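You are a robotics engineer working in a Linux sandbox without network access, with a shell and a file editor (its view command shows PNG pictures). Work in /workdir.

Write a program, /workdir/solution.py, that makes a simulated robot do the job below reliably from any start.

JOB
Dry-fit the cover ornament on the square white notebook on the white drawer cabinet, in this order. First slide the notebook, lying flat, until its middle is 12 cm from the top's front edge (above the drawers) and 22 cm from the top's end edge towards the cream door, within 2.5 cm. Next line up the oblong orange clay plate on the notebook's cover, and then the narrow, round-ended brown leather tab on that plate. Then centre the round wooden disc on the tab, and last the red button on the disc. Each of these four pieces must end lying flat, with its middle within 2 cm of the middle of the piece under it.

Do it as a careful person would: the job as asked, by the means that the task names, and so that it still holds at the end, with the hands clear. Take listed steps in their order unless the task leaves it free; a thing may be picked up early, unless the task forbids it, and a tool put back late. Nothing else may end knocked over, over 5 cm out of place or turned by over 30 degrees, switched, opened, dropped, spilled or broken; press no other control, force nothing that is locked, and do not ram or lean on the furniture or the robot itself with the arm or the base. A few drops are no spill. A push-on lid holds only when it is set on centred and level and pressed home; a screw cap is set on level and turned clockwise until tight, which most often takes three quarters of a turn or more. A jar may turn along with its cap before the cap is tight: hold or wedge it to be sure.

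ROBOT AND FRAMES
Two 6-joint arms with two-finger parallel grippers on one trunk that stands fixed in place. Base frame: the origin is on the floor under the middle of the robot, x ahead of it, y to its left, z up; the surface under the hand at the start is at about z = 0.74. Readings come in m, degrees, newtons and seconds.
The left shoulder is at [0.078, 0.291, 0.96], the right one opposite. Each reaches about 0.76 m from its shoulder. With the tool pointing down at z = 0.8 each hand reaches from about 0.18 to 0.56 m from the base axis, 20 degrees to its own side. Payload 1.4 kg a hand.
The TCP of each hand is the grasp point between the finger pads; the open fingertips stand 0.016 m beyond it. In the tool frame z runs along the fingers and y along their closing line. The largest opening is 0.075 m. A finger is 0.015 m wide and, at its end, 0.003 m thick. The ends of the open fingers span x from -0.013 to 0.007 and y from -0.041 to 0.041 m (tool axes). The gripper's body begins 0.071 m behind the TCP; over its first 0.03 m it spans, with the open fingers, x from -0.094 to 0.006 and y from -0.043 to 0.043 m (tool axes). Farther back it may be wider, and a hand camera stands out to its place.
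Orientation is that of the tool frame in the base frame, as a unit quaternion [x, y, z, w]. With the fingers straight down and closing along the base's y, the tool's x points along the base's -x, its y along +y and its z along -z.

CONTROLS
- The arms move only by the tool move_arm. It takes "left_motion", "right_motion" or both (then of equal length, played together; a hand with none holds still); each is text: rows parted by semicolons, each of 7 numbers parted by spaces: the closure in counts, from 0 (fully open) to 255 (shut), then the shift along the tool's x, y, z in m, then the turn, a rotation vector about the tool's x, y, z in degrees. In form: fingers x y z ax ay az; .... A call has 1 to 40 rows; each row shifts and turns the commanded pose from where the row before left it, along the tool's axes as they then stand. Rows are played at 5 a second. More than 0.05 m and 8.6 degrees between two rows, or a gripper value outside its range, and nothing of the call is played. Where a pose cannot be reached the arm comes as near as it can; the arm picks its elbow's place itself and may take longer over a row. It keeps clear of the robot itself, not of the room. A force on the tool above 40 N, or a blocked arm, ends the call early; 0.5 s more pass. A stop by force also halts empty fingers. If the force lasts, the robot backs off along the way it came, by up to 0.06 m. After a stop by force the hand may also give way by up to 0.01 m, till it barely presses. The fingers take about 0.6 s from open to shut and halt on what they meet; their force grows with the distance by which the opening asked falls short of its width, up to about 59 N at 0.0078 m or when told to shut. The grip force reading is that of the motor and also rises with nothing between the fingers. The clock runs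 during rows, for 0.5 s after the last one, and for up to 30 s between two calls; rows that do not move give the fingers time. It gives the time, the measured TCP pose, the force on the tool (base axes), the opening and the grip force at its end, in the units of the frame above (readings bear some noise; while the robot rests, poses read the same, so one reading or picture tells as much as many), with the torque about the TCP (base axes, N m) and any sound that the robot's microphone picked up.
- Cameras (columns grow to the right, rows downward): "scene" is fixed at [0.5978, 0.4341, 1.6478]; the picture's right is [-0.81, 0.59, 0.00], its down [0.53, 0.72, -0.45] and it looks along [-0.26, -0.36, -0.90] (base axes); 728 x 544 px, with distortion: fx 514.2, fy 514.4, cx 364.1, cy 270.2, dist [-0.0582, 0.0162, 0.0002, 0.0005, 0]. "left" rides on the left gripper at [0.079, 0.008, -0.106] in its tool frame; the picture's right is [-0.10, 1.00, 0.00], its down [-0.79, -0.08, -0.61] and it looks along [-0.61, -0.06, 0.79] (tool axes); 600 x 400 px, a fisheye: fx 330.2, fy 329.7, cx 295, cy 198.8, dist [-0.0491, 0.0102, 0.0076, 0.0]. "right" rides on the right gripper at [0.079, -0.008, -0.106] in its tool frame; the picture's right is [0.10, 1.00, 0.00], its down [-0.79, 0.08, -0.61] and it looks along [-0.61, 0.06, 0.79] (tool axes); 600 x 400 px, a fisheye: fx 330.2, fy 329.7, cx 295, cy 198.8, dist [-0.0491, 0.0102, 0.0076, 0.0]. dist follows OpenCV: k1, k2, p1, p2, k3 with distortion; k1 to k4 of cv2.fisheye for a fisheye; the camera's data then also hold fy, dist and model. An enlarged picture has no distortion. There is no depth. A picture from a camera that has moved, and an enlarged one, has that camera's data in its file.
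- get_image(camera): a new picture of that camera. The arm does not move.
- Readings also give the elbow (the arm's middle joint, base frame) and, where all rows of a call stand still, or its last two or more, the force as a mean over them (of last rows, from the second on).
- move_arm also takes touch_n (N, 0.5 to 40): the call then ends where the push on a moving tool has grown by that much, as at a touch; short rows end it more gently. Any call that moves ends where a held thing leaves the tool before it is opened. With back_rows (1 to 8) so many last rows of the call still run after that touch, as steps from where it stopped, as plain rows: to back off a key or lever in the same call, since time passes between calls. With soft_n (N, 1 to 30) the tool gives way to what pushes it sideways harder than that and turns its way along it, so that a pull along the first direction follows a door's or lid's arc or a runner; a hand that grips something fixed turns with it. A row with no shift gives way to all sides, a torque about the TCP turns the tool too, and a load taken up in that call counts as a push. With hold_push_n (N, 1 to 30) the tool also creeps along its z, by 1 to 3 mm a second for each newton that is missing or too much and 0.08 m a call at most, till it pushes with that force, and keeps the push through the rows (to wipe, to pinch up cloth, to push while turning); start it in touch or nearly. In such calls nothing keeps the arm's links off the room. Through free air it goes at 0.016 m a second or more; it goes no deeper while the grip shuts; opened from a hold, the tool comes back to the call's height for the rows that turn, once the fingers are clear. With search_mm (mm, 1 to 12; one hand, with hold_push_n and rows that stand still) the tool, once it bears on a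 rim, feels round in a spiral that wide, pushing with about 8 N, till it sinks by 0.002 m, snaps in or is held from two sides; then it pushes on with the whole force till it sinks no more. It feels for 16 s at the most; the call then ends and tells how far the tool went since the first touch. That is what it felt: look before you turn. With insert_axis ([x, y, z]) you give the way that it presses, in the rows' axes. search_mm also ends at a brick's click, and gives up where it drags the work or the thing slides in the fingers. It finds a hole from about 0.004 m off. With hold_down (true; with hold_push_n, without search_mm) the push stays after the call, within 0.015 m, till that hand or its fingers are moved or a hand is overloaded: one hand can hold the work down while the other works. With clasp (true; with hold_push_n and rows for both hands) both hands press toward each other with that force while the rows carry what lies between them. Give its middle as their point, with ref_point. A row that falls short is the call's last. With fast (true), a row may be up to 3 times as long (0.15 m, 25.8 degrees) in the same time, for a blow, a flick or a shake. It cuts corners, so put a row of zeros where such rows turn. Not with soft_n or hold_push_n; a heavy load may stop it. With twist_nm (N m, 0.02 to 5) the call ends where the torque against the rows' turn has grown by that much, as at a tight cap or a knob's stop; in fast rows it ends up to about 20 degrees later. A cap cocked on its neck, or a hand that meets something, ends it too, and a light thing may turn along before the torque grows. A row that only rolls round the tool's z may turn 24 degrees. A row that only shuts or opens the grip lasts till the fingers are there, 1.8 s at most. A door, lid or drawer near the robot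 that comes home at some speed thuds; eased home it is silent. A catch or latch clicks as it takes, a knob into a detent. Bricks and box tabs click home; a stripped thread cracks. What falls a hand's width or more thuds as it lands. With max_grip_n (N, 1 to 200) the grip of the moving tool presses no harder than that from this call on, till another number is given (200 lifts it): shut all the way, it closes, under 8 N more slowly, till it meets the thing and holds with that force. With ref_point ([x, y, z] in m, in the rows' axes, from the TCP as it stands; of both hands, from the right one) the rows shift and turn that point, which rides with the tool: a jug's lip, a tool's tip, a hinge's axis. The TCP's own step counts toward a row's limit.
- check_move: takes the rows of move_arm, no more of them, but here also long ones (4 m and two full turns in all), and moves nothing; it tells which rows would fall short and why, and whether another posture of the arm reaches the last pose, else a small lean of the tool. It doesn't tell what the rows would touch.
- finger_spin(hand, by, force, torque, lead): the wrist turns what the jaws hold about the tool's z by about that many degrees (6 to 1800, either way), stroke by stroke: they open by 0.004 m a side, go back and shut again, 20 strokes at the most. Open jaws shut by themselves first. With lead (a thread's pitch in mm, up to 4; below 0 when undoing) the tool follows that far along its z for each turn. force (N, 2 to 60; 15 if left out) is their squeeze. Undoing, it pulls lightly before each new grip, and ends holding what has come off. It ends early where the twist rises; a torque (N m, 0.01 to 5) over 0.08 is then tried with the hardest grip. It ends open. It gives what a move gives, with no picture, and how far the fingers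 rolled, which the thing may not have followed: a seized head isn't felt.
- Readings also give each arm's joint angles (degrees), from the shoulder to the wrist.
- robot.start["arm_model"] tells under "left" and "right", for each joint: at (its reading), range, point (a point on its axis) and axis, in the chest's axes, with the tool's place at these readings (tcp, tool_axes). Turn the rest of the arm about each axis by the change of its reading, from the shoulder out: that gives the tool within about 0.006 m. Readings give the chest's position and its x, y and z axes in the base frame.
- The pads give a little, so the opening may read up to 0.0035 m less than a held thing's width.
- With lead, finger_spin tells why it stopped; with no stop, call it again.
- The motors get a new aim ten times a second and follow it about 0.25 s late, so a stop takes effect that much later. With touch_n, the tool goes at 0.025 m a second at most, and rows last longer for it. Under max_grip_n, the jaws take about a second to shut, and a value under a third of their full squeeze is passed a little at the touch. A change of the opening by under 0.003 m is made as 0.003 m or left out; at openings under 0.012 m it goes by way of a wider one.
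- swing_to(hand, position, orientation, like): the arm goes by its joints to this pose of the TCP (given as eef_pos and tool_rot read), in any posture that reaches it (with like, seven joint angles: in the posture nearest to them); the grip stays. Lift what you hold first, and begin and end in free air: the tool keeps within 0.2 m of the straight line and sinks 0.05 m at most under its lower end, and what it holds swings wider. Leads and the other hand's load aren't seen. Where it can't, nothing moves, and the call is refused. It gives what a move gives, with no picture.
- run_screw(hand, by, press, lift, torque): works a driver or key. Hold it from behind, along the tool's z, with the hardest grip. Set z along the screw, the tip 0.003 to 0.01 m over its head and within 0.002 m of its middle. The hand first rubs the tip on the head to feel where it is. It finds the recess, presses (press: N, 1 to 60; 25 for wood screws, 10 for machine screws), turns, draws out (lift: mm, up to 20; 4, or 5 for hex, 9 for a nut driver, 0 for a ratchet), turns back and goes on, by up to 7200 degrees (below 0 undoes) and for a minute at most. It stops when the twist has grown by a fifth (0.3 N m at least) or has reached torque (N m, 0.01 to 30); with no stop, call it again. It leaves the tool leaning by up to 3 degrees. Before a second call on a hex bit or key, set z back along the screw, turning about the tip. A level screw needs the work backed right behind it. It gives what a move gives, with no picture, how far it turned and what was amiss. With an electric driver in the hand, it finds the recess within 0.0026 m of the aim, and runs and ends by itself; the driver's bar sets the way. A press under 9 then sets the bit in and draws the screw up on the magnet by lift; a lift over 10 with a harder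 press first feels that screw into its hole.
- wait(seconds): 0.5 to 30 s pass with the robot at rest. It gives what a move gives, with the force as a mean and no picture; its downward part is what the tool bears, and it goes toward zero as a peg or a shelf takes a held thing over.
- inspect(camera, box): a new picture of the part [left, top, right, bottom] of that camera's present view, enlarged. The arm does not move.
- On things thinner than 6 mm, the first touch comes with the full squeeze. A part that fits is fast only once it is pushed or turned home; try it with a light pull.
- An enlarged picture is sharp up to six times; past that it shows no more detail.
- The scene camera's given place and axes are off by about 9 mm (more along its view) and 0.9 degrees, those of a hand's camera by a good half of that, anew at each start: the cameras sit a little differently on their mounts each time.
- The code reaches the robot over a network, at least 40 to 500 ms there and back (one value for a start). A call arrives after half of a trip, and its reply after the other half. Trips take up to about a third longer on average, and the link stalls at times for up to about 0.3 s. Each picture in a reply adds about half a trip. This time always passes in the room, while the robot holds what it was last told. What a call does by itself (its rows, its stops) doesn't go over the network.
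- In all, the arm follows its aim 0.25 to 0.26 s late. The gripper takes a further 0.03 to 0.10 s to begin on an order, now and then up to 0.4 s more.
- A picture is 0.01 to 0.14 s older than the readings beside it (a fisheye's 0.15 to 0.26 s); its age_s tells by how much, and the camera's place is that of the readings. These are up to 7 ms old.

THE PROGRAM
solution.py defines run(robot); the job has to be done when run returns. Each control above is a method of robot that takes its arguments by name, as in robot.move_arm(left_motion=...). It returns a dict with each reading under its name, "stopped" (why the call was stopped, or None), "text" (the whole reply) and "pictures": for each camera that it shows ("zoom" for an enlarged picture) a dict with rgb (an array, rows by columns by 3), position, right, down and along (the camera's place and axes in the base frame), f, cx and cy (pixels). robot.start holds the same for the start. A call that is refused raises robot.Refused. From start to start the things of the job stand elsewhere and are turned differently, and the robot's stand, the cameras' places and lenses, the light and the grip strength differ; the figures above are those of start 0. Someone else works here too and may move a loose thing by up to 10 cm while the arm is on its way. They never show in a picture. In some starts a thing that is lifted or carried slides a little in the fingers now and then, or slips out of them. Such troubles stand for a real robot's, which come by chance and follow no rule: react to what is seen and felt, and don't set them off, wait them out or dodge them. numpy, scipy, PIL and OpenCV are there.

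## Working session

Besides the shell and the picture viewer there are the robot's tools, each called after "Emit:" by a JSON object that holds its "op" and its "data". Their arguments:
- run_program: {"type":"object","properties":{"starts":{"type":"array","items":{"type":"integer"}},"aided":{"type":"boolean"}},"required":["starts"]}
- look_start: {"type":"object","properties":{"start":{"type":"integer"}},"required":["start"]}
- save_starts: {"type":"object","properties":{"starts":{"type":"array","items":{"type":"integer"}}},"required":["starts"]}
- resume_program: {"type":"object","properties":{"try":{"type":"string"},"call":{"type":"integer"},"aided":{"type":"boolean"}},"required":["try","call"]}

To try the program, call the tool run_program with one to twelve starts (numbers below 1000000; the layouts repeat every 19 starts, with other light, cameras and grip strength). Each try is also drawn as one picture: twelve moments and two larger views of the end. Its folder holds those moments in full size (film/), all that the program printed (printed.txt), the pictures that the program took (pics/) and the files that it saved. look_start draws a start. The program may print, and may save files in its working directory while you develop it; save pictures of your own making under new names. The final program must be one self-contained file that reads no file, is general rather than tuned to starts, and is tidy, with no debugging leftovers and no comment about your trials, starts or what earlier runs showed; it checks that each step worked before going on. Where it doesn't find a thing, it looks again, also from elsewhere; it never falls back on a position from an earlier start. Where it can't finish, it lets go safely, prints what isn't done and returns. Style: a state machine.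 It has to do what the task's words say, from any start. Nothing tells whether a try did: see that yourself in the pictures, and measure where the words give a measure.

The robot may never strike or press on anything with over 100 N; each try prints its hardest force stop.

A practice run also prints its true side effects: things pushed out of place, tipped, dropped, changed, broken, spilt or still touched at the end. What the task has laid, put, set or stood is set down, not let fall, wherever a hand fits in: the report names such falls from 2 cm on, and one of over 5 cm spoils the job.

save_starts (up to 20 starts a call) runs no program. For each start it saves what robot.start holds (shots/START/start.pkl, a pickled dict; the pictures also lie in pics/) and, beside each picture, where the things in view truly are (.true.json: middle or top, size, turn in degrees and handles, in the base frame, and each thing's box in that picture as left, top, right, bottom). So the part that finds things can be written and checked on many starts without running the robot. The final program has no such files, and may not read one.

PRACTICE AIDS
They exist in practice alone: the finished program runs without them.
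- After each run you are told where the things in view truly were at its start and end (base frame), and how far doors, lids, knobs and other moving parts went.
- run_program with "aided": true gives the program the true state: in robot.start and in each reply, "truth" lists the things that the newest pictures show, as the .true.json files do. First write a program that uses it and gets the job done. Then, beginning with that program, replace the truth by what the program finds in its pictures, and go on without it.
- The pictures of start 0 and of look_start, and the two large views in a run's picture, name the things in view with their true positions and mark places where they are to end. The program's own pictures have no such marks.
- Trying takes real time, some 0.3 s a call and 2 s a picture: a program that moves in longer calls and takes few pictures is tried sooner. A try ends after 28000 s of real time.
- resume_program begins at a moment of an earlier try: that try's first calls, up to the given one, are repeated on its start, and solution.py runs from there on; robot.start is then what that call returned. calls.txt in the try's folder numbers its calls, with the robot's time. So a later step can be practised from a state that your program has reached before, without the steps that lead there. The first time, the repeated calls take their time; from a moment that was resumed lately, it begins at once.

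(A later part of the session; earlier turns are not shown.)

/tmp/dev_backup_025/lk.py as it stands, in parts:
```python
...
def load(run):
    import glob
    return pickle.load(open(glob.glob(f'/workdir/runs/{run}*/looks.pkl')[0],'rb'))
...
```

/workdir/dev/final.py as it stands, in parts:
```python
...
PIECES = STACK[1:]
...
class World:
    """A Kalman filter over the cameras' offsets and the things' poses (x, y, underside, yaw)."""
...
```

Emit:
{"op": "run_program", "data": {"starts": [28,29,30,31,32,33]}}

```text
start 28: the program ran to its end; ended at 503 s after 294 calls; force stops 0; side effects: none; picture: runs/029_start28/film.png
truly, at the start (base frame, m): notebook middle [0.53, 0.14, 0.75], turned 180.0 degrees; side cabinet top top [0.512, -0.1, 0.74], turned -90.0 degrees; polymer clay slab middle [0.406, -0.055, 0.744], turned 180.0 degrees; stiff leather tab middle [0.354, -0.183, 0.741], turned 180.0 degrees; wooden magnet blank middle [0.439, -0.174, 0.744], turned 127.0 degrees; coat button middle [0.34, 0.223, 0.742], turned 56.0 degrees; typewriter q key middle [0.423, -0.267, 0.778], slid to -0.0 (shut 0.0, open 0.003); typewriter a key middle [0.408, -0.267, 0.772], slid to -0.0 (shut 0.0, open 0.003); typewriter w key middle [0.419, -0.278, 0.778], slid to -0.0 (shut 0.0, open 0.003); typewriter z key middle [0.389, -0.273, 0.766], slid to -0.0 (shut 0.0, open 0.003); typewriter s key middle [0.403, -0.279, 0.772], slid to -0.0 (shut 0.0, open 0.003); typewriter e key middle [0.414, -0.29, 0.778], slid to -0.0 (shut 0.0, open 0.003); typewriter x key middle [0.385, -0.285, 0.766], slid to -0.0 (shut 0.0, open 0.003); typewriter d key middle [0.398, -0.291, 0.772], slid to -0.0 (shut 0.0, open 0.003); typewriter r key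 middle [0.409, -0.302, 0.778], slid to -0.0 (shut 0.0, open 0.003); typewriter c key middle [0.38, -0.297, 0.766], slid to -0.0 (shut 0.0, open 0.003)
truly, at the end (base frame, m): notebook middle [0.415, 0.063, 0.75], turned 177.0 degrees; side cabinet top top [0.512, -0.1, 0.74], turned -90.0 degrees; polymer clay slab middle [0.413, 0.065, 0.764], turned 178.0 degrees; stiff leather tab middle [0.415, 0.067, 0.769], turned 178.0 degrees; wooden magnet blank middle [0.416, 0.068, 0.774], turned 128.0 degrees; coat button middle [0.417, 0.068, 0.781], turned 51.0 degrees; typewriter m key middle [0.361, -0.345, 0.766], slid to -0.0 (shut 0.0, open 0.003); typewriter n key middle [0.365, -0.333, 0.766], slid to -0.0 (shut 0.0, open 0.003); typewriter k key middle [0.374, -0.35, 0.772], slid to -0.0 (shut 0.0, open 0.003); typewriter j key middle [0.379, -0.338, 0.772], slid to -0.0 (shut 0.0, open 0.003); typewriter l key middle [0.369, -0.362, 0.772], slid to -0.0 (shut 0.0, open 0.003); typewriter b key middle [0.37, -0.321, 0.766], slid to -0.0 (shut 0.0, open 0.003); typewriter space bar middle [0.363, -0.304, 0.762], slid to -0.0 (shut 0.0, open 0.003); typewriter h key middle [0.384, -0.326, 0.772], slid to -0.0 (shut 0.0, open 0.003); typewriter i key middle [0.39, -0.35, 0.778], slid to -0.0 (shut 0.0, open 0.003); typewriter o key middle [0.385, -0.361, 0.778], slid to -0.0 (shut 0.0, open 0.003)
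truly, parts that move: typewriter q key slides from 0 (shut) to 3 (open) mm: -0 at the start, -0 to -0 on the way, -0 at the end; typewriter a key slides from 0 (shut) to 3 (open) mm: -0 at the start, -0 to -0 on the way, -0 at the end; typewriter w key slides from 0 (shut) to 3 (open) mm: -0 at the start, -0 to -0 on the way, -0 at the end; typewriter z key slides from 0 (shut) to 3 (open) mm: -0 at the start, -0 to -0 on the way, -0 at the end; typewriter s key slides from 0 (shut) to 3 (open) mm: -0 at the start, -0 to -0 on the way, -0 at the end; typewriter e key slides from 0 (shut) to 3 (open) mm: -0 at the start, -0 to -0 on the way, -0 at the end; typewriter x key slides from 0 (shut) to 3 (open) mm: -0 at the start, -0 to -0 on the way, -0 at the end; typewriter d key slides from 0 (shut) to 3 (open) mm: -0 at the start, -0 to -0 on the way, -0 at the end
Done: the notebook is in its place, with plate, tab, disc and button stacked on it.
sur sli:not sli:not app:pla app:pla pla app:tab pla app:dis pla app:but pla fin | calls 294 looks 38

start 29: the program ran to its end; ended at 463 s after 275 calls; force stops 0; side effects: none; picture: runs/029_start29/film.png
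truly, at the start (base frame, m): notebook middle [0.53, 0.14, 0.75], turned 180.0 degrees; side cabinet top top [0.512, -0.1, 0.74], turned -90.0 degrees; polymer clay slab middle [0.498, -0.185, 0.744], turned 180.0 degrees; stiff leather tab middle [0.325, -0.201, 0.741], turned 180.0 degrees; wooden magnet blank middle [0.405, -0.099, 0.744], turned -36.0 degrees; coat button middle [0.394, 0.21, 0.742], turned -92.0 degrees; typewriter q key middle [0.423, -0.267, 0.778], slid to -0.0 (shut 0.0, open 0.003); typewriter a key middle [0.408, -0.267, 0.772], slid to -0.0 (shut 0.0, open 0.003); typewriter w key middle [0.419, -0.278, 0.778], slid to -0.0 (shut 0.0, open 0.003); typewriter z key middle [0.389, -0.273, 0.766], slid to -0.0 (shut 0.0, open 0.003); typewriter s key middle [0.403, -0.279, 0.772], slid to -0.0 (shut 0.0, open 0.003); typewriter e key middle [0.414, -0.29, 0.778], slid to -0.0 (shut 0.0, open 0.003); typewriter x key middle [0.385, -0.285, 0.766], slid to -0.0 (shut 0.0, open 0.003); typewriter d key middle [0.398, -0.291, 0.772], slid to -0.0 (shut 0.0, open 0.003); typewriter r key middle [0.409, -0.302, 0.778], slid to -0.0 (shut 0.0, open 0.003); typewriter c key middle [0.38, -0.297, 0.766], slid to -0.0 (shut 0.0, open 0.003)
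truly, at the end (base frame, m): notebook middle [0.415, 0.057, 0.75], turned 177.0 degrees; side cabinet top top [0.512, -0.1, 0.74], turned -90.0 degrees; polymer clay slab middle [0.416, 0.058, 0.764], turned 177.0 degrees; stiff leather tab middle [0.415, 0.057, 0.769], turned 178.0 degrees; wooden magnet blank middle [0.419, 0.063, 0.774], turned -35.0 degrees; coat button middle [0.417, 0.063, 0.781], turned -97.0 degrees; typewriter n key middle [0.365, -0.333, 0.766], slid to -0.0 (shut 0.0, open 0.003); typewriter m key middle [0.361, -0.345, 0.766], slid to -0.0 (shut 0.0, open 0.003); typewriter space bar middle [0.363, -0.304, 0.762], slid to -0.0 (shut 0.0, open 0.003); typewriter b key middle [0.37, -0.321, 0.766], slid to -0.0 (shut 0.0, open 0.003); typewriter j key middle [0.379, -0.338, 0.772], slid to -0.0 (shut 0.0, open 0.003); typewriter k key middle [0.374, -0.35, 0.772], slid to -0.0 (shut 0.0, open 0.003); typewriter h key middle [0.384, -0.326, 0.772], slid to -0.0 (shut 0.0, open 0.003); typewriter l key middle [0.369, -0.362, 0.772], slid to -0.0 (shut 0.0, open 0.003); typewriter v key middle [0.375, -0.309, 0.766], slid to -0.0 (shut 0.0, open 0.003); typewriter i key middle [0.39, -0.35, 0.778], slid to -0.0 (shut 0.0, open 0.003)
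truly, parts that move: typewriter q key slides from 0 (shut) to 3 (open) mm: -0 at the start, -0 to -0 on the way, -0 at the end; typewriter a key slides from 0 (shut) to 3 (open) mm: -0 at the start, -0 to -0 on the way, -0 at the end; typewriter w key slides from 0 (shut) to 3 (open) mm: -0 at the start, -0 to -0 on the way, -0 at the end; typewriter z key slides from 0 (shut) to 3 (open) mm: -0 at the start, -0 to -0 on the way, -0 at the end; typewriter s key slides from 0 (shut) to 3 (open) mm: -0 at the start, -0 to -0 on the way, -0 at the end; typewriter e key slides from 0 (shut) to 3 (open) mm: -0 at the start, -0 to -0 on the way, -0 at the end; typewriter x key slides from 0 (shut) to 3 (open) mm: -0 at the start, -0 to -0 on the way, -0 at the end; typewriter d key slides from 0 (shut) to 3 (open) mm: -0 at the start, -0 to -0 on the way, -0 at the end
Done: the notebook is in its place, with plate, tab, disc and button stacked on it.
sur sli:not sli:not app:pla pla app:tab pla app:dis pla app:but pla fin | calls 275 looks 36

start 30: the program ran to its end; ended at 558 s after 320 calls; force stops 0; side effects: none; picture: runs/029_start30/film.png
truly, at the start (base frame, m): notebook middle [0.543, 0.05, 0.75], turned 179.0 degrees; side cabinet top top [0.512, -0.15, 0.74], turned -90.0 degrees; polymer clay slab middle [0.436, -0.157, 0.744], turned 180.0 degrees; stiff leather tab middle [0.41, -0.212, 0.741], turned 180.0 degrees; wooden magnet blank middle [0.54, -0.211, 0.744], turned -149.0 degrees; coat button middle [0.403, 0.162, 0.742], turned -87.0 degrees; typewriter q key middle [0.423, -0.317, 0.778], slid to -0.0 (shut 0.0, open 0.003); typewriter w key middle [0.419, -0.328, 0.778], slid to -0.0 (shut 0.0, open 0.003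); typewriter a key middle [0.408, -0.317, 0.772], slid to -0.0 (shut 0.0, open 0.003); typewriter e key middle [0.414, -0.34, 0.778], slid to -0.0 (shut 0.0, open 0.003); typewriter s key middle [0.403, -0.329, 0.772], slid to -0.0 (shut 0.0, open 0.003); typewriter z key middle [0.389, -0.323, 0.766], slid to -0.0 (shut 0.0, open 0.003); typewriter d key middle [0.398, -0.341, 0.772], slid to -0.0 (shut 0.0, open 0.003); typewriter r key middle [0.409, -0.352, 0.778], slid to -0.0 (shut 0.0, open 0.003); note card middle [0.454, -0.391, 0.819], turned -112.0 degrees; typewriter x key middle [0.385, -0.335, 0.766], slid to -0.0 (shut 0.0, open 0.003)
truly, at the end (base frame, m): notebook middle [0.411, 0.011, 0.75], turned 178.0 degrees; side cabinet top top [0.512, -0.15, 0.74], turned -90.0 degrees; polymer clay slab middle [0.412, 0.013, 0.764], turned 178.0 degrees; stiff leather tab middle [0.411, 0.014, 0.769], turned 179.0 degrees; wooden magnet blank middle [0.414, 0.016, 0.774], turned -138.0 degrees; coat button middle [0.415, 0.014, 0.781], turned -96.0 degrees; typewriter space bar middle [0.363, -0.354, 0.762], slid to -0.0 (shut 0.0, open 0.003); typewriter c key middle [0.38, -0.347, 0.766], slid to -0.0 (shut 0.0, open 0.003); typewriter v key middle [0.375, -0.359, 0.766], slid to -0.0 (shut 0.0, open 0.003); typewriter x key middle [0.385, -0.335, 0.766], slid to -0.0 (shut 0.0, open 0.003); typewriter b key middle [0.37, -0.371, 0.766], slid to -0.0 (shut 0.0, open 0.003); typewriter z key middle [0.389, -0.323, 0.766], slid to -0.0 (shut 0.0, open 0.003); typewriter f key middle [0.393, -0.353, 0.772], slid to -0.0 (shut 0.0, open 0.003); typewriter g key middle [0.388, -0.364, 0.772], slid to -0.0 (shut 0.0, open 0.003); typewriter d key middle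 [0.398, -0.341, 0.772], slid to -0.0 (shut 0.0, open 0.003); typewriter n key middle [0.365, -0.383, 0.766], slid to -0.0 (shut 0.0, open 0.003)
truly, parts that move: typewriter q key slides from 0 (shut) to 3 (open) mm: -0 at the start, -0 to -0 on the way, -0 at the end; typewriter w key slides from 0 (shut) to 3 (open) mm: -0 at the start, -0 to -0 on the way, -0 at the end; typewriter a key slides from 0 (shut) to 3 (open) mm: -0 at the start, -0 to -0 on the way, -0 at the end; typewriter e key slides from 0 (shut) to 3 (open) mm: -0 at the start, -0 to -0 on the way, -0 at the end; typewriter s key slides from 0 (shut) to 3 (open) mm: -0 at the start, -0 to -0 on the way, -0 at the end; typewriter z key slides from 0 (shut) to 3 (open) mm: -0 at the start, -0 to -0 on the way, -0 at the end; typewriter d key slides from 0 (shut) to 3 (open) mm: -0 at the start, -0 to -0 on the way, -0 at the end; typewriter r key slides from 0 (shut) to 3 (open) mm: -0 at the start, -0 to -0 on the way, -0 at the end
Done: the notebook is in its place, with plate, tab, disc and button stacked on it.
sur sli:not sli:not sli:not app:pla pla app:tab pla app:dis pla app:but pla fin | calls 320 looks 44

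start 31: the program ran to its end; ended at 572 s after 313 calls; force stops 0; side effects: none; picture: runs/029_start31/film.png
truly, at the start (base frame, m): notebook middle [0.58, 0.09, 0.75], turned 180.0 degrees; side cabinet top top [0.562, -0.15, 0.74], turned -90.0 degrees; polymer clay slab middle [0.409, -0.125, 0.744], turned 180.0 degrees; stiff leather tab middle [0.396, -0.211, 0.741], turned 180.0 degrees; wooden magnet blank middle [0.632, -0.098, 0.744], turned 114.0 degrees; coat button middle [0.447, 0.172, 0.742], turned 110.0 degrees; typewriter z key middle [0.439, -0.323, 0.766], slid to -0.0 (shut 0.0, open 0.003); typewriter a key middle [0.458, -0.317, 0.772], slid to -0.0 (shut 0.0, open 0.003); typewriter x key middle [0.435, -0.335, 0.766], slid to -0.0 (shut 0.0, open 0.003); typewriter s key middle [0.453, -0.329, 0.772], slid to -0.0 (shut 0.0, open 0.003); typewriter q key middle [0.473, -0.317, 0.778], slid to -0.0 (shut 0.0, open 0.003); typewriter w key middle [0.469, -0.328, 0.778], slid to -0.0 (shut 0.0, open 0.003); typewriter c key middle [0.43, -0.347, 0.766], slid to -0.0 (shut 0.0, open 0.003); typewriter d key middle [0.448, -0.341, 0.772], slid to -0.0 (shut 0.0, open 0.003); typewriter space bar middle [0.413, -0.354, 0.762], slid to -0.0 (shut 0.0, open 0.003); typewriter e key middle [0.464, -0.34, 0.778], slid to -0.0 (shut 0.0, open 0.003)
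truly, at the end (base frame, m): notebook middle [0.464, 0.01, 0.75], turned -176.0 degrees; side cabinet top top [0.562, -0.15, 0.74], turned -90.0 degrees; polymer clay slab middle [0.461, 0.01, 0.764], turned -176.0 degrees; stiff leather tab middle [0.474, 0.011, 0.769], turned -173.0 degrees; wooden magnet blank middle [0.477, 0.013, 0.774], turned 121.0 degrees; coat button middle [0.477, 0.013, 0.781], turned 105.0 degrees; typewriter space bar middle [0.413, -0.354, 0.762], slid to -0.0 (shut 0.0, open 0.003); typewriter b key middle [0.42, -0.371, 0.766], slid to -0.0 (shut 0.0, open 0.003); typewriter v key middle [0.425, -0.359, 0.766], slid to -0.0 (shut 0.0, open 0.003); typewriter n key middle [0.415, -0.383, 0.766], slid to -0.0 (shut 0.0, open 0.003); typewriter c key middle [0.43, -0.347, 0.766], slid to -0.0 (shut 0.0, open 0.003); typewriter m key middle [0.411, -0.395, 0.766], slid to -0.0 (shut 0.0, open 0.003); typewriter x key middle [0.435, -0.335, 0.766], slid to -0.0 (shut 0.0, open 0.003); typewriter h key middle [0.434, -0.376, 0.772], slid to -0.0 (shut 0.0, open 0.003); typewriter g key middle [0.438, -0.365, 0.772], slid to -0.0 (shut 0.0, open 0.003); typewriter z key middle [0.439, -0.323, 0.766], slid to -0.0 (shut 0.0, open 0.003)
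truly, parts that move: typewriter z key slides from 0 (shut) to 3 (open) mm: -0 at the start, -0 to -0 on the way, -0 at the end; typewriter a key slides from 0 (shut) to 3 (open) mm: -0 at the start, -0 to -0 on the way, -0 at the end; typewriter x key slides from 0 (shut) to 3 (open) mm: -0 at the start, -0 to -0 on the way, -0 at the end; typewriter s key slides from 0 (shut) to 3 (open) mm: -0 at the start, -0 to -0 on the way, -0 at the end; typewriter q key slides from 0 (shut) to 3 (open) mm: -0 at the start, -0 to -0 on the way, -0 at the end; typewriter w key slides from 0 (shut) to 3 (open) mm: -0 at the start, -0 to -0 on the way, -0 at the end; typewriter c key slides from 0 (shut) to 3 (open) mm: -0 at the start, -0 to -0 on the way, -0 at the end; typewriter d key slides from 0 (shut) to 3 (open) mm: -0 at the start, -0 to -0 on the way, -0 at the end
Done: the notebook is in its place, with plate, tab, disc and button stacked on it.
sur sli:not sli:not sli:not app:pla pla app:tab pla app:dis pla app:but pla fin | calls 313 looks 41

start 32: the program ran to its end; ended at 563 s after 282 calls; force stops 0; side effects: none; picture: runs/029_start32/film.png
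truly, at the start (base frame, m): notebook middle [0.53, 0.09, 0.75], turned 180.0 degrees; side cabinet top top [0.512, -0.15, 0.74], turned -90.0 degrees; polymer clay slab middle [0.376, -0.145, 0.744], turned 180.0 degrees; stiff leather tab middle [0.514, -0.23, 0.741], turned 180.0 degrees; wooden magnet blank middle [0.545, -0.092, 0.744], turned -49.0 degrees; coat button middle [0.349, 0.164, 0.742], turned 150.0 degrees; typewriter a key middle [0.408, -0.317, 0.772], slid to -0.0 (shut 0.0, open 0.003); typewriter q key middle [0.423, -0.317, 0.778], slid to -0.0 (shut 0.0, open 0.003); typewriter w key middle [0.419, -0.328, 0.778], slid to -0.0 (shut 0.0, open 0.003); typewriter z key middle [0.389, -0.323, 0.766], slid to -0.0 (shut 0.0, open 0.003); typewriter s key middle [0.403, -0.329, 0.772], slid to -0.0 (shut 0.0, open 0.003); typewriter e key middle [0.414, -0.34, 0.778], slid to -0.0 (shut 0.0, open 0.003); typewriter x key middle [0.385, -0.335, 0.766], slid to -0.0 (shut 0.0, open 0.003); typewriter d key middle [0.398, -0.341, 0.772], slid to -0.0 (shut 0.0, open 0.003); typewriter r key middle [0.409, -0.352, 0.778], slid to -0.0 (shut 0.0, open 0.003); typewriter c key middle [0.38, -0.347, 0.766], slid to -0.0 (shut 0.0, open 0.003)
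truly, at the end (base frame, m): notebook middle [0.409, 0.004, 0.75], turned 176.0 degrees; side cabinet top top [0.512, -0.15, 0.74], turned -90.0 degrees; polymer clay slab middle [0.406, 0.003, 0.764], turned 177.0 degrees; stiff leather tab middle [0.404, 0.003, 0.769], turned 177.0 degrees; wooden magnet blank middle [0.409, 0.007, 0.774], turned -36.0 degrees; coat button middle [0.408, 0.007, 0.781], turned 140.0 degrees; typewriter space bar middle [0.363, -0.354, 0.762], slid to -0.0 (shut 0.0, open 0.003); typewriter c key middle [0.38, -0.347, 0.766], slid to -0.0 (shut 0.0, open 0.003); typewriter x key middle [0.385, -0.335, 0.766], slid to -0.0 (shut 0.0, open 0.003); typewriter v key middle [0.375, -0.359, 0.766], slid to -0.0 (shut 0.0, open 0.003); typewriter z key middle [0.389, -0.323, 0.766], slid to -0.0 (shut 0.0, open 0.003); typewriter b key middle [0.37, -0.371, 0.766], slid to -0.0 (shut 0.0, open 0.003); typewriter f key middle [0.393, -0.353, 0.772], slid to -0.0 (shut 0.0, open 0.003); typewriter d key middle [0.398, -0.341, 0.772], slid to -0.0 (shut 0.0, open 0.003); typewriter g key middle [0.388, -0.364, 0.772], slid to -0.0 (shut 0.0, open 0.003); typewriter n key middle [0.365, -0.383, 0.766], slid to -0.0 (shut 0.0, open 0.003)
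truly, parts that move: typewriter a key slides from 0 (shut) to 3 (open) mm: -0 at the start, -0 to -0 on the way, -0 at the end; typewriter q key slides from 0 (shut) to 3 (open) mm: -0 at the start, -0 to -0 on the way, -0 at the end; typewriter w key slides from 0 (shut) to 3 (open) mm: -0 at the start, -0 to -0 on the way, -0 at the end; typewriter z key slides from 0 (shut) to 3 (open) mm: -0 at the start, -0 to -0 on the way, -0 at the end; typewriter s key slides from 0 (shut) to 3 (open) mm: -0 at the start, -0 to -0 on the way, -0 at the end; typewriter e key slides from 0 (shut) to 3 (open) mm: -0 at the start, -0 to -0 on the way, -0 at the end; typewriter x key slides from 0 (shut) to 3 (open) mm: -0 at the start, -0 to -0 on the way, -0 at the end; typewriter d key slides from 0 (shut) to 3 (open) mm: -0 at the start, -0 to -0 on the way, -0 at the end
Done: the notebook is in its place, with plate, tab, disc and button stacked on it.
sur sli:not sli:not app:pla pla app:tab pla app:dis pla app:but pla fin | calls 282 looks 40

start 33: the program ran to its end; ended at 550 s after 265 calls; force stops 0; side effects: none; picture: runs/029_start33/film.png
truly, at the start (base frame, m): notebook middle [0.53, 0.09, 0.75], turned 180.0 degrees; side cabinet top top [0.512, -0.15, 0.74], turned -90.0 degrees; polymer clay slab middle [0.446, -0.182, 0.744], turned 180.0 degrees; stiff leather tab middle [0.392, -0.229, 0.741], turned 180.0 degrees; wooden magnet blank middle [0.595, -0.123, 0.744], turned 49.0 degrees; coat button middle [0.392, 0.162, 0.742], turned -71.0 degrees; typewriter q key middle [0.423, -0.317, 0.778], slid to -0.0 (shut 0.0, open 0.003); typewriter a key middle [0.408, -0.317, 0.772], slid to -0.0 (shut 0.0, open 0.003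); typewriter z key middle [0.389, -0.323, 0.766], slid to -0.0 (shut 0.0, open 0.003); typewriter w key middle [0.419, -0.328, 0.778], slid to -0.0 (shut 0.0, open 0.003); typewriter s key middle [0.403, -0.329, 0.772], slid to -0.0 (shut 0.0, open 0.003); typewriter e key middle [0.414, -0.34, 0.778], slid to -0.0 (shut 0.0, open 0.003); typewriter x key middle [0.385, -0.335, 0.766], slid to -0.0 (shut 0.0, open 0.003); typewriter d key middle [0.398, -0.341, 0.772], slid to -0.0 (shut 0.0, open 0.003); typewriter r key middle [0.409, -0.352, 0.778], slid to -0.0 (shut 0.0, open 0.003); typewriter c key middle [0.38, -0.347, 0.766], slid to -0.0 (shut 0.0, open 0.003)
truly, at the end (base frame, m): notebook middle [0.411, 0.008, 0.75], turned 177.0 degrees; side cabinet top top [0.512, -0.15, 0.74], turned -90.0 degrees; polymer clay slab middle [0.412, 0.008, 0.764], turned 177.0 degrees; stiff leather tab middle [0.411, 0.007, 0.769], turned 178.0 degrees; wooden magnet blank middle [0.415, 0.013, 0.774], turned 61.0 degrees; coat button middle [0.417, 0.009, 0.781], turned -81.0 degrees; typewriter space bar middle [0.363, -0.354, 0.762], slid to -0.0 (shut 0.0, open 0.003); typewriter c key middle [0.38, -0.347, 0.766], slid to -0.0 (shut 0.0, open 0.003); typewriter v key middle [0.375, -0.359, 0.766], slid to -0.0 (shut 0.0, open 0.003); typewriter x key middle [0.385, -0.335, 0.766], slid to -0.0 (shut 0.0, open 0.003); typewriter b key middle [0.37, -0.371, 0.766], slid to -0.0 (shut 0.0, open 0.003); typewriter z key middle [0.389, -0.323, 0.766], slid to -0.0 (shut 0.0, open 0.003); typewriter f key middle [0.393, -0.353, 0.772], slid to -0.0 (shut 0.0, open 0.003); typewriter g key middle [0.388, -0.364, 0.772], slid to -0.0 (shut 0.0, open 0.003); typewriter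 n key middle [0.365, -0.383, 0.766], slid to -0.0 (shut 0.0, open 0.003); typewriter d key middle [0.398, -0.341, 0.772], slid to -0.0 (shut 0.0, open 0.003)
truly, parts that move: typewriter q key slides from 0 (shut) to 3 (open) mm: -0 at the start, -0 to -0 on the way, -0 at the end; typewriter a key slides from 0 (shut) to 3 (open) mm: -0 at the start, -0 to -0 on the way, -0 at the end; typewriter z key slides from 0 (shut) to 3 (open) mm: -0 at the start, -0 to -0 on the way, -0 at the end; typewriter w key slides from 0 (shut) to 3 (open) mm: -0 at the start, -0 to -0 on the way, -0 at the end; typewriter s key slides from 0 (shut) to 3 (open) mm: -0 at the start, -0 to -0 on the way, -0 at the end; typewriter e key slides from 0 (shut) to 3 (open) mm: -0 at the start, -0 to -0 on the way, -0 at the end; typewriter x key slides from 0 (shut) to 3 (open) mm: -0 at the start, -0 to -0 on the way, -0 at the end; typewriter d key slides from 0 (shut) to 3 (open) mm: -0 at the start, -0 to -0 on the way, -0 at the end
Done: the notebook is in its place, with plate, tab, disc and button stacked on it.
sur sli:not sli:not app:pla pla app:tab pla app:dis pla app:but pla fin | calls 265 looks 36
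```

```bash
cd /workdir/dev; awk '/^STATE approach tab/{p=1} /^STATE approach disc/{p=0} p' ../runs/029_start31/dev.txt | cut -c1-215; grep -E 'LOOK' ../runs/029_start31/dev.txt | tail -14 | cut -c1-190
```

```text
STATE approach tab spot None right tilt 15 yaw -0->4 gap 46 off [0. 0.] 
     mv 149 r set_gap<approach tip [ 340.8 -202.9  831.6] lag [-1.  -0.1  1.1] [-0.3  0.   0. ] gap 48.0 F [-2.0, -0.5, -0.4]
     mv 150 r go<approach tip [ 392.  -207.7  771.9] lag [-4.1  0.2  1.8] [-0.3  0.3 -0.2] gap 48.0 F [-3.2, -0.5, 1.2]
     mv 151 r nudge<settle<approach tip [ 398.  -207.1  762. ] lag [-2.   0.9  3. ] [-0.4  0.1  0.1] gap 48.0 F [-3.1, 0.3, 1.7]
     mv 152 r nudge<settle<approach tip [ 400.1 -206.6  759.7] lag [1.5 1.9 4.9] [-0.1 -0.6  0.1] gap 48.0 F [0.2, 0.6, 2.6]
     mv 153 r nudge<settle<approach tip [ 395.8 -207.9  755.7] lag [0.7 1.7 3.5] [-0.2 -0.6  0.2] gap 48.0 F [-1.2, 0.4, 2.1]
  LOOK 19 call 155 right 0.2s not68[464,12,4d] pla70[461,13,4d] tab53[396,-208,-0d] | drop [] missed [] off [ 0.8  1.7 -0.9] [-0.7  1.3 -0.6] 
STATE grasp tab spot None right tilt 15 yaw -0->4 gap 46 off [0. 0.] 
     mv 156 r nudge<lower<grasp tip [ 395.6 -207.6  750.6] lag [0.7 1.8 3.9] [-0.2 -0.6  0.2] gap 48.0 F [0.5, 1.1, 0.9]
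     mv 157 r nudge<lower<grasp tip [ 395.3 -208.3  746.3] lag [0.4 1.1 3.5] [-0.2 -0.6  0.1] gap 48.0 F [-0.4, 0.0, 1.8]
     mv 158 r nudge<lower<grasp tip [ 395.5 -208.1  743.5] lag [0.6 1.3 3.7] [-0.2 -0.5  0.1] gap 48.0 F [-0.1, 0.0, 2.5]
     mv 159 r nudge<lower<grasp tip [ 395.7 -208.   740.8] lag [0.8 1.4 4. ] [-0.2 -0.6  0.1] gap 48.0 F [-0.4, 1.0, 1.5]
     mv 160 r nudge<lower<grasp tip [ 395.7 -208.4  740.3] lag [0.8 1.1 6.5] [-0.4 -0.6  0. ] gap 45.0 F [-1.7, -0.6, 4.9]
     mv 161 r nudge<lower<grasp tip [ 396.  -208.6  740.2] lag [1.1 0.9 9.4] [-0.4 -0.6 -0.1] gap 45.0 F [-2.8, -0.6, 7.1]
     mv 162 r set_gap<grasp tip [ 396.7 -209.1  740. ] lag [1.7 0.4 9.2] [-0.4 -0.7 -0.1] gap 31.2 F [-2.7, 0.0, 7.4]
STATE carry tab spot None right tilt 15 yaw -0->4 gap 46 off [0. 0.] 
     mv 163 r nudge<rise<carry tip [ 390.3 -210.6  778. ] lag [-4.2 -1.1 -5.7] [-0.6  0.9  0. ] gap 31.2 F [0.5, 0.7, -3.2]
     mv 164 r go<carry tip [477.  -55.8 784.5] lag [-0.5 -0.2  3.5] [ 0.6 -0.4  0.2] gap 31.2 F [-6.1, -4.4, 0.3]
  LOOK 20 call 166 right 0.2s not53[463,13,4d] pla70[461,13,4d] but21[447,176] | drop [] missed [] off [ 0.7 -2.9 -0.3] [-1.5  1.5 -0.8] hold [ 1.1  0.1 -0.3] -1
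     mv 167 r nudge<rise<carrying_poses tip [471.5 -63.7 791.8] lag [-5.4 -3.  -9.7] [-0.4  1.2  0.2] gap 31.2 F [0.3, -0.6, -2.4]
     mv 168 r go<carry tip [463.2  12.9 799.4] lag [ 0.8 -0.2  3.7] [ 0.4 -0.   0.2] gap 31.2 F [-5.4, -5.4, 0.4]
  LOOK 21 call 170 right 0.6s not59[463,13,4d] pla38[461,13,4d] dis59[630,-95] but36[447,176] | drop [] missed [] off [ 1.8 -2.7 -2.6] [-1.4  1.2 -0.8] hold [ 2.   0.1 -1.1] -1
     mv 171 r nudge<settle<carry tip [464.1  15.1 790.9] lag [1.3 2.  8.2] [ 0.8 -0.5  0.3] gap 31.2 F [-0.1, -1.3, 1.4]
     mv 172 r nudge<settle<carry tip [461.7  13.2 782.8] lag [-0.3  2.3  6.4] [ 0.8 -0.1  0.1] gap 31.2 F [0.9, 0.8, 2.0]
     mv 173 r nudge<settle<carry tip [462.3  11.6 781.5] lag [-1.1  1.3  5.8] [ 0.3  0.  -0. ] gap 31.2 F [-3.6, -2.2, 0.9]
     mv 174 r nudge<settle<carry tip [464.3  12.8 780.4] lag [-0.1  1.5  4.5] [ 0.4 -0.3 -0.2] gap 31.2 F [0.4, 0.0, 1.5]
  LOOK 22 call 176 right 0.6s not67[463,13,4d] pla32[461,12,4d] dis60[629,-95] but36[447,176] | drop [] missed [] off [ 1.  -2.3 -2.8] [-1.4  1.1 -0.7] hold [ 6.9  0.9 -6.8] -3
     mv 177 r nudge<settle<carry tip [467.5  12.8 780.7] lag [-1.7  1.7  3.9] [ 0.1 -0.6 -0.2] gap 31.2 F [-4.9, -3.8, 0.1]
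     mv 178 r nudge<settle<carry tip [470.4  14.4 781.8] lag [-0.7  3.4  4.2] [ 0.1 -0.5 -0.1] gap 31.2 F [-4.8, -3.7, 0.0]
     mv 179 r nudge<settle<carry tip [469.1  12.  779.2] lag [-1.3  2.6  1.7] [-0.2 -0.2 -0.3] gap 31.2 F [0.4, 1.3, 0.7]
  LOOK 23 call 181 right 0.6s not60[463,12,4d] pla35[461,12,4d] dis60[629,-95] but36[447,176] | drop [] missed [] off [ 0.3 -1.1 -3. ] [-1.4  1.1 -0.5] hold [ 6.9  0.9 -6.8] -3
STATE place tab spot None right tilt 15 yaw -0->4 gap 46 off [0. 0.] 
     mv 182 r nudge<lower<place tip [469.2  13.2 778. ] lag [-1.3  3.   4.8] [-0.2 -0.3 -0.3] gap 31.2 F [-1.9, -0.1, 1.1]
     mv 183 r nudge<lower<place tip [471.7  13.4 777.6] lag [1.1 3.1 8.2] [ 0.2 -0.7 -0.3] gap 31.2 F [0.4, 0.2, 1.6]
     mv 184 r nudge<lower<place tip [470.1  12.1 773.8] lag [0.9 2.5 8. ] [-0.  -0.5 -0.4] gap 31.2 F [0.3, 1.0, 2.4]
     mv 185 r nudge<lower<place tip [469.9  11.9 770.4] lag [0.7 2.3 7.6] [-0.2 -0.4 -0.4] gap 31.2 F [-2.2, 0.0, 1.8]
     mv 186 r nudge<lower<place tip [470.6  12.6 768.8] lag [1.3 2.9 9. ] [ 0.1 -0.6 -0.4] gap 31.2 F [3.9, 3.2, 2.6]
     mv 187 r nudge<lower<place tip [470.6  12.6 768.5] lag [ 1.3  2.9 11.7] [ 0.1 -0.6 -0.4] gap 31.2 F [2.4, 2.6, 3.2]
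     mv 188 r nudge<lower<place tip [470.7  12.7 768.3] lag [ 1.4  3.  14.5] [ 0.1 -0.6 -0.4] gap 31.2 F [3.7, 2.8, 4.6]
     mv 189 r nudge<ease<release tip [470.1  12.2 769.4] lag [ 0.9  2.6 -0.9] [-0.  -0.5 -0.4] gap 31.2 F [-0.8, 0.1, -0.6]
     mv 190 r nudge<ease<release tip [467.3   9.9 769.4] lag [-2.1  0.1 -2.9] [-0.5  0.1 -0.4] gap 31.2 F [-3.1, -1.2, -2.0]
     mv 191 r nudge<ease<release tip [471.2  12.9 777.5] lag [-0.7  1.   3.2] [-0.1 -0.4 -0.4] gap 31.2 F [-5.4, -4.1, 0.5]
     mv 192 r set_gap<release<place tip [471.   13.4 777.8] lag [-0.9  1.5  3.5] [-0.2 -0.5 -0.3] gap 43.2 F [0.0, -0.4, 1.1]
     mv 193 r nudge<rise<place tip [469.3  11.  817.6] lag [-2.3 -0.7 -6. ] [-0.7  0.4  0. ] gap 43.2 F [-1.7, -1.5, -2.8]
STATE check tab spot None right tilt 15 yaw -0->4 gap 46 off [0. 0.] 
     mv 194 r set_gap<overlook<check tip [469.2  11.2 817.8] lag [-2.4 -0.5 -5.8] [-0.7  0.4  0. ] gap 75.0 F [3.2, 2.9, -0.3]
     mv 195 r go<travel<overlook tip [467.5  10.4 873.2] lag [-0.9 -0.2 -6.4] [-0.6  0.8 -0. ] gap 75.0 F [6.4, 4.6, 1.5]
     mv 196 r go<travel<overlook tip [408.3   4.3 875.3] lag [-0.8 -0.9 -4.7] [-0.5  1.1  0.1] gap 75.0 F [6.1, 4.4, 1.0]
     mv 197 r go<travel<overlook tip [407.7   5.6 857.2] lag [-1.5  0.2  0.5] [-0.   0.8  0.1] gap 75.0 F [2.2, 1.2, 0.4]
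  LOOK 24 call 199 right 0.3s not99[460,12,4d] pla55[459,12,4d] tab54[467,13,7d] but36[444,175] | drop [] missed [] off [-1.1 -2.2 -3. ] [-1.4  1.  -0.9] 
STATE choose tab spot None right tilt 15 yaw -0->4 gap 46 off [0. 0.] 
STATE inspect disc spot None right tilt 35 yaw 30->38 gap 65 off [-0.  0.] 
     mv 200 r go<travel<overlook tip [404.    2.8 872.6] lag [-2.1 -1.4 -7.4] [-0.6  0.8  0. ] gap 75.0 F [-2.0, -1.1, -3.3]
     mv 201 r go<travel<overlook tip [ 551.1 -134.5  881.6] lag [-4.3  1.9  1.6] [-0.2  0.4 -0.2] gap 75.0 F [-2.6, -0.6, 0.4]
     mv 202 r go<travel<overlook tip [ 556.8 -134.3  830.9] lag [1.1 2.  9.1] [ 0.1 -0.5 -0.3] gap 75.0 F [-0.4, 0.9, 2.5]
  LOOK 25 call 204 right 0.3s not64[460,12,4d] pla46[458,11,4d] tab46[468,12,6d] dis60[626,-96] but26[445,175] | drop [] missed [] off [-3.6  3.6 -4.2] [-0.9  1.9 -1. ] 
STATE choose disc spot None right tilt 35 yaw 30->38 gap 65 off [-0.  0.] 
  LOOK 27 call 214 right 0.2s not36[460,12,4d] dis60[626,-96] | drop [] missed [] off [-2.8  1.2 -4.9] [-0.8  2.  -1.1] 
  LOOK 28 call 226 right 0.3s not39[460,12,4d] tab48[468,12,6d] but33[445,175] | drop ['plate'] missed [] off [-2.5 -2.  -5.4] [-1.   1.5 -1. ] hold [1.5 0.2 2.8] 0
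  LOOK 29 call 230 right 0.2s not59[460,11,4d] pla37[458,12,4d] tab37[467,11,6d] but36[445,175] cor34[344,233,-0d] | drop [] missed [] off [-3.2 -3.9 -4.3] [-1.5  1.4 -1.2] hold [0.7 0.  3.9
  LOOK 30 call 234 right 0.7s not56[460,11,4d] pla31[458,12,4d] tab33[466,11,6d] but36[444,175] cor33[344,232,-0d] | drop [] missed [] off [-3.7 -3.7 -3.9] [-1.5  1.3 -1.2] hold [ 3.7 -0.3 -
  LOOK 31 call 238 right 0.7s not52[459,11,4d] pla28[458,11,4d] tab34[466,10,6d] but36[444,175] cor34[344,232,-0d] | drop [] missed [] off [-3.8 -3.7 -4. ] [-1.5  1.3 -1.2] hold [ 4.5 -0.3 -
  LOOK 32 call 255 right 0.3s not93[459,10,4d] pla46[457,11,5d] tab22[467,10,6d] dis59[470,14] but36[443,174] | drop [] missed [] off [-4.2 -3.7 -3.2] [-1.3  1.3 -1. ] 
  LOOK 33 call 261 left 0.3s not75[458,11,4d] pla31[457,11,5d] tab16[467,11,5d] but36[443,173] | drop [] missed [] off [-5.9  0.9  2.9] [-0.7 -2.1  1.9] 
  LOOK 34 call 270 left 0.3s not58[458,11,4d] pla39[457,10,5d] tab15[467,12,5d] dis29[470,15] but36[443,173] | drop [] missed [] off [-5.9  1.2  2.2] [-0.7 -1.6  1.8] 
  LOOK 35 call 281 left 0.3s not71[458,11,4d] pla35[456,10,5d] tab26[467,13,6d] dis59[470,15] | drop [] missed [] off [-6.5  0.4 -0.9] [-0.9 -1.5  1.7] hold [ 2.   0.2 -0.9] 0
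  LOOK 36 call 285 left 0.4s not71[458,11,4d] pla37[456,11,4d] tab23[467,13,7d] dis42[470,16] | drop ['corner'] missed [] off [-6.9 -0.1 -1.9] [-1.  -1.3  1.6] hold [ 2.6  0.2 -0.8] 0
  LOOK 37 call 288 left 0.2s not71[458,11,4d] pla38[456,11,4d] tab23[467,13,7d] dis40[469,16] | drop [] missed [] off [-6.9  0.2 -1.7] [-1.1 -1.3  1.6] hold [ 2.9  0.4 -1.2] 0
  LOOK 38 call 306 left 0.3s not90[458,11,4d] pla37[456,11,4d] tab26[468,13,7d] dis57[470,15] but36[471,13] | drop [] missed [] off [-7.1 -0.9 -1.4] [-1.  -1.4  1.6] 
  LOOK 39 call 309 left 0.3s not83[458,11,4d] pla40[455,11,4d] tab28[468,12,7d] dis59[470,15] but36[471,14] cor39[342,232,-0d] | drop [] missed [] off [-7.8 -1.2 -1.7] [-0.  -1.2  1.5] 
  LOOK 40 call 312 left 0.3s not87[458,11,4d] pla27[455,11,4d] tab22[468,12,7d] dis56[471,15] but36[471,14] cor35[342,232,-0d] | drop [] missed [] off [-7.4 -3.2 -2. ] [-0.6 -1.8  1.5] 
```

```bash
cd /workdir/dev; cat > relstat.py <<'E'
import sys,glob,re,numpy as np
J=[]
for a in sys.argv[1:]:
  for f in sorted(glob.glob(f'/workdir/runs/{a}*/dev.txt')):
    z0=None;out=[]
    for l in open(f):
        m=re.search(r'mv \d+ . (\S+) tip \[\s*(\S+)\s+(\S+)\s+(\S+)\s*\]',l)
        if not m: continue
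        p=np.array([float(v) for v in m.groups()[1:]])
        if m[1]=='nudge<lower<place': z0=p
        if m[1]=='set_gap<release<place': out.append('%.1f/%.1f'%(p[2]-z0[2],np.linalg.norm((p-z0)[:2]))); J.append(p[2]-z0[2])
    print(f.split('/')[-2],' '.join(out))
print(np.percentile(J,[10,50,75,90,100]))
E
python3 relstat.py 028 029; cat > heldstat.py <<'E'
from lk import *
import glob
R=[]
for f in sorted(glob.glob('/workdir/runs/01[789]*/looks.pkl')+glob.glob('/workdir/runs/02[3-7]*/looks.pkl')):
    L=pickle.load(open(f,'rb'))
    for i,e in enumerate(L):
        if e['held'] and e['held'][0] in e['truth']:
            n,p=e['held']; w=World(); nb=e['mean'][w.slot['notebook']]; T=e['truth']
            err=((p[:2]-nb[:2])-(T[n][:2]-T['notebook'][:2]))*1000
            last=i+1<len(L) and not L[i+1]['held']
            R.append((n,np.linalg.norm(err),(p[2]-T[n][2])*1000,T[n][4],last,f.split('/')[-2],i))
for n in PIECES:
    r=[x for x in R if x[0]==n and x[4]]; a=np.array([x[1:4] for x in r])
    print(n,len(r),'xy',np.percentile(a[:,0],[50,90,100]),'dz',np.percentile(a[:,1],[0,10,50,90,100]),'tilt',np.percentile(a[:,2],[50,90,100]))
    print('   ',[(x[5],x[6],round(x[1],1),round(x[2],1),x[3]) for x in sorted(r,key=lambda x:-x[1])[:4]])
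E
python3 heldstat.py
```

```text
028_start22 9.4/0.5 6.1/1.0 6.2/2.0 8.9/1.9
028_start23 2.0/2.0 8.5/1.0 8.7/0.5 4.1/1.3
028_start24 5.4/0.1 3.8/3.8 2.5/5.1 5.0/0.8
028_start25 7.9/4.4 4.4/1.4 4.7/2.4 1.6/2.3
028_start26 4.2/1.3 4.9/0.7 3.8/0.5 5.5/0.4
028_start27 6.4/1.1 7.3/0.5 4.9/1.6 8.2/0.9
029_start28 3.6/2.9 8.6/1.1 2.1/4.1 6.4/0.4
029_start29 6.6/1.5 5.0/1.2 9.5/0.9 1.8/2.0
029_start30 7.1/1.0 7.5/0.5 8.2/0.8 4.2/1.9
029_start31 5.1/2.1 9.5/0.8 3.2/1.0 4.8/0.7
029_start32 3.7/1.4 6.8/1.6 5.7/2.0 6.1/0.6
029_start33 3.3/2.0 5.0/1.7 6.1/0.9 9.2/3.1
[2.99 5.45 7.35 8.76 9.5 ]
plate 22 xy [ 1.2  2.3 38. ] dz [-2.2 -2.  -0.9  3.8 44.5] tilt [1. 4. 4.]
    [('018_start12', 11, np.float64(38.0), np.float64(44.5), np.float64(0.0)), ('026_start7', 20, np.float64(2.9), np.float64(-1.7), np.float64(1.0)), ('023_start4', 23, np.float64(2.3), np.float64(-1.3), np.float64(1.0)), ('017_start6', 16, np.float64(2.3), np.float64(-1.1), np.float64(1.0))]
tab 19 xy [1.2 2.7 9.7] dz [-0.7  0.2  1.   4.  11.3] tilt [1. 1. 2.]
    [('024_start7', 46, np.float64(9.7), np.float64(11.3), np.float64(0.0)), ('019_start18', 33, np.float64(4.9), np.float64(5.9), np.float64(1.0)), ('018_start13', 19, np.float64(2.2), np.float64(-0.7), np.float64(0.0)), ('017_start10', 22, np.float64(1.8), np.float64(2.5), np.float64(1.0))]
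disc 19 xy [2.7 5.6 7.9] dz [-1.1  0.6  2.1  3.1  4.8] tilt [ 1. 15. 15.]
    [('027_start9', 44, np.float64(7.9), np.float64(4.8), np.float64(13.0)), ('018_start14', 25, np.float64(5.6), np.float64(2.6), np.float64(1.0)), ('026_start7', 45, np.float64(5.6), np.float64(-1.1), np.float64(15.0)), ('026_start8', 59, np.float64(5.4), np.float64(0.7), np.float64(15.0))]
button 13 xy [0.5 2.1 2.5] dz [0.2 0.4 1.  2.2 2.4] tilt [1.  1.8 3. ]
    [('018_start12', 39, np.float64(2.5), np.float64(0.3), np.float64(1.0)), ('019_start18', 47, np.float64(2.2), np.float64(0.2), np.float64(2.0)), ('017_start10', 34, np.float64(1.3), np.float64(1.6), np.float64(1.0)), ('018_start13', 32, np.float64(1.3), np.float64(1.9), np.float64(1.0))]
```

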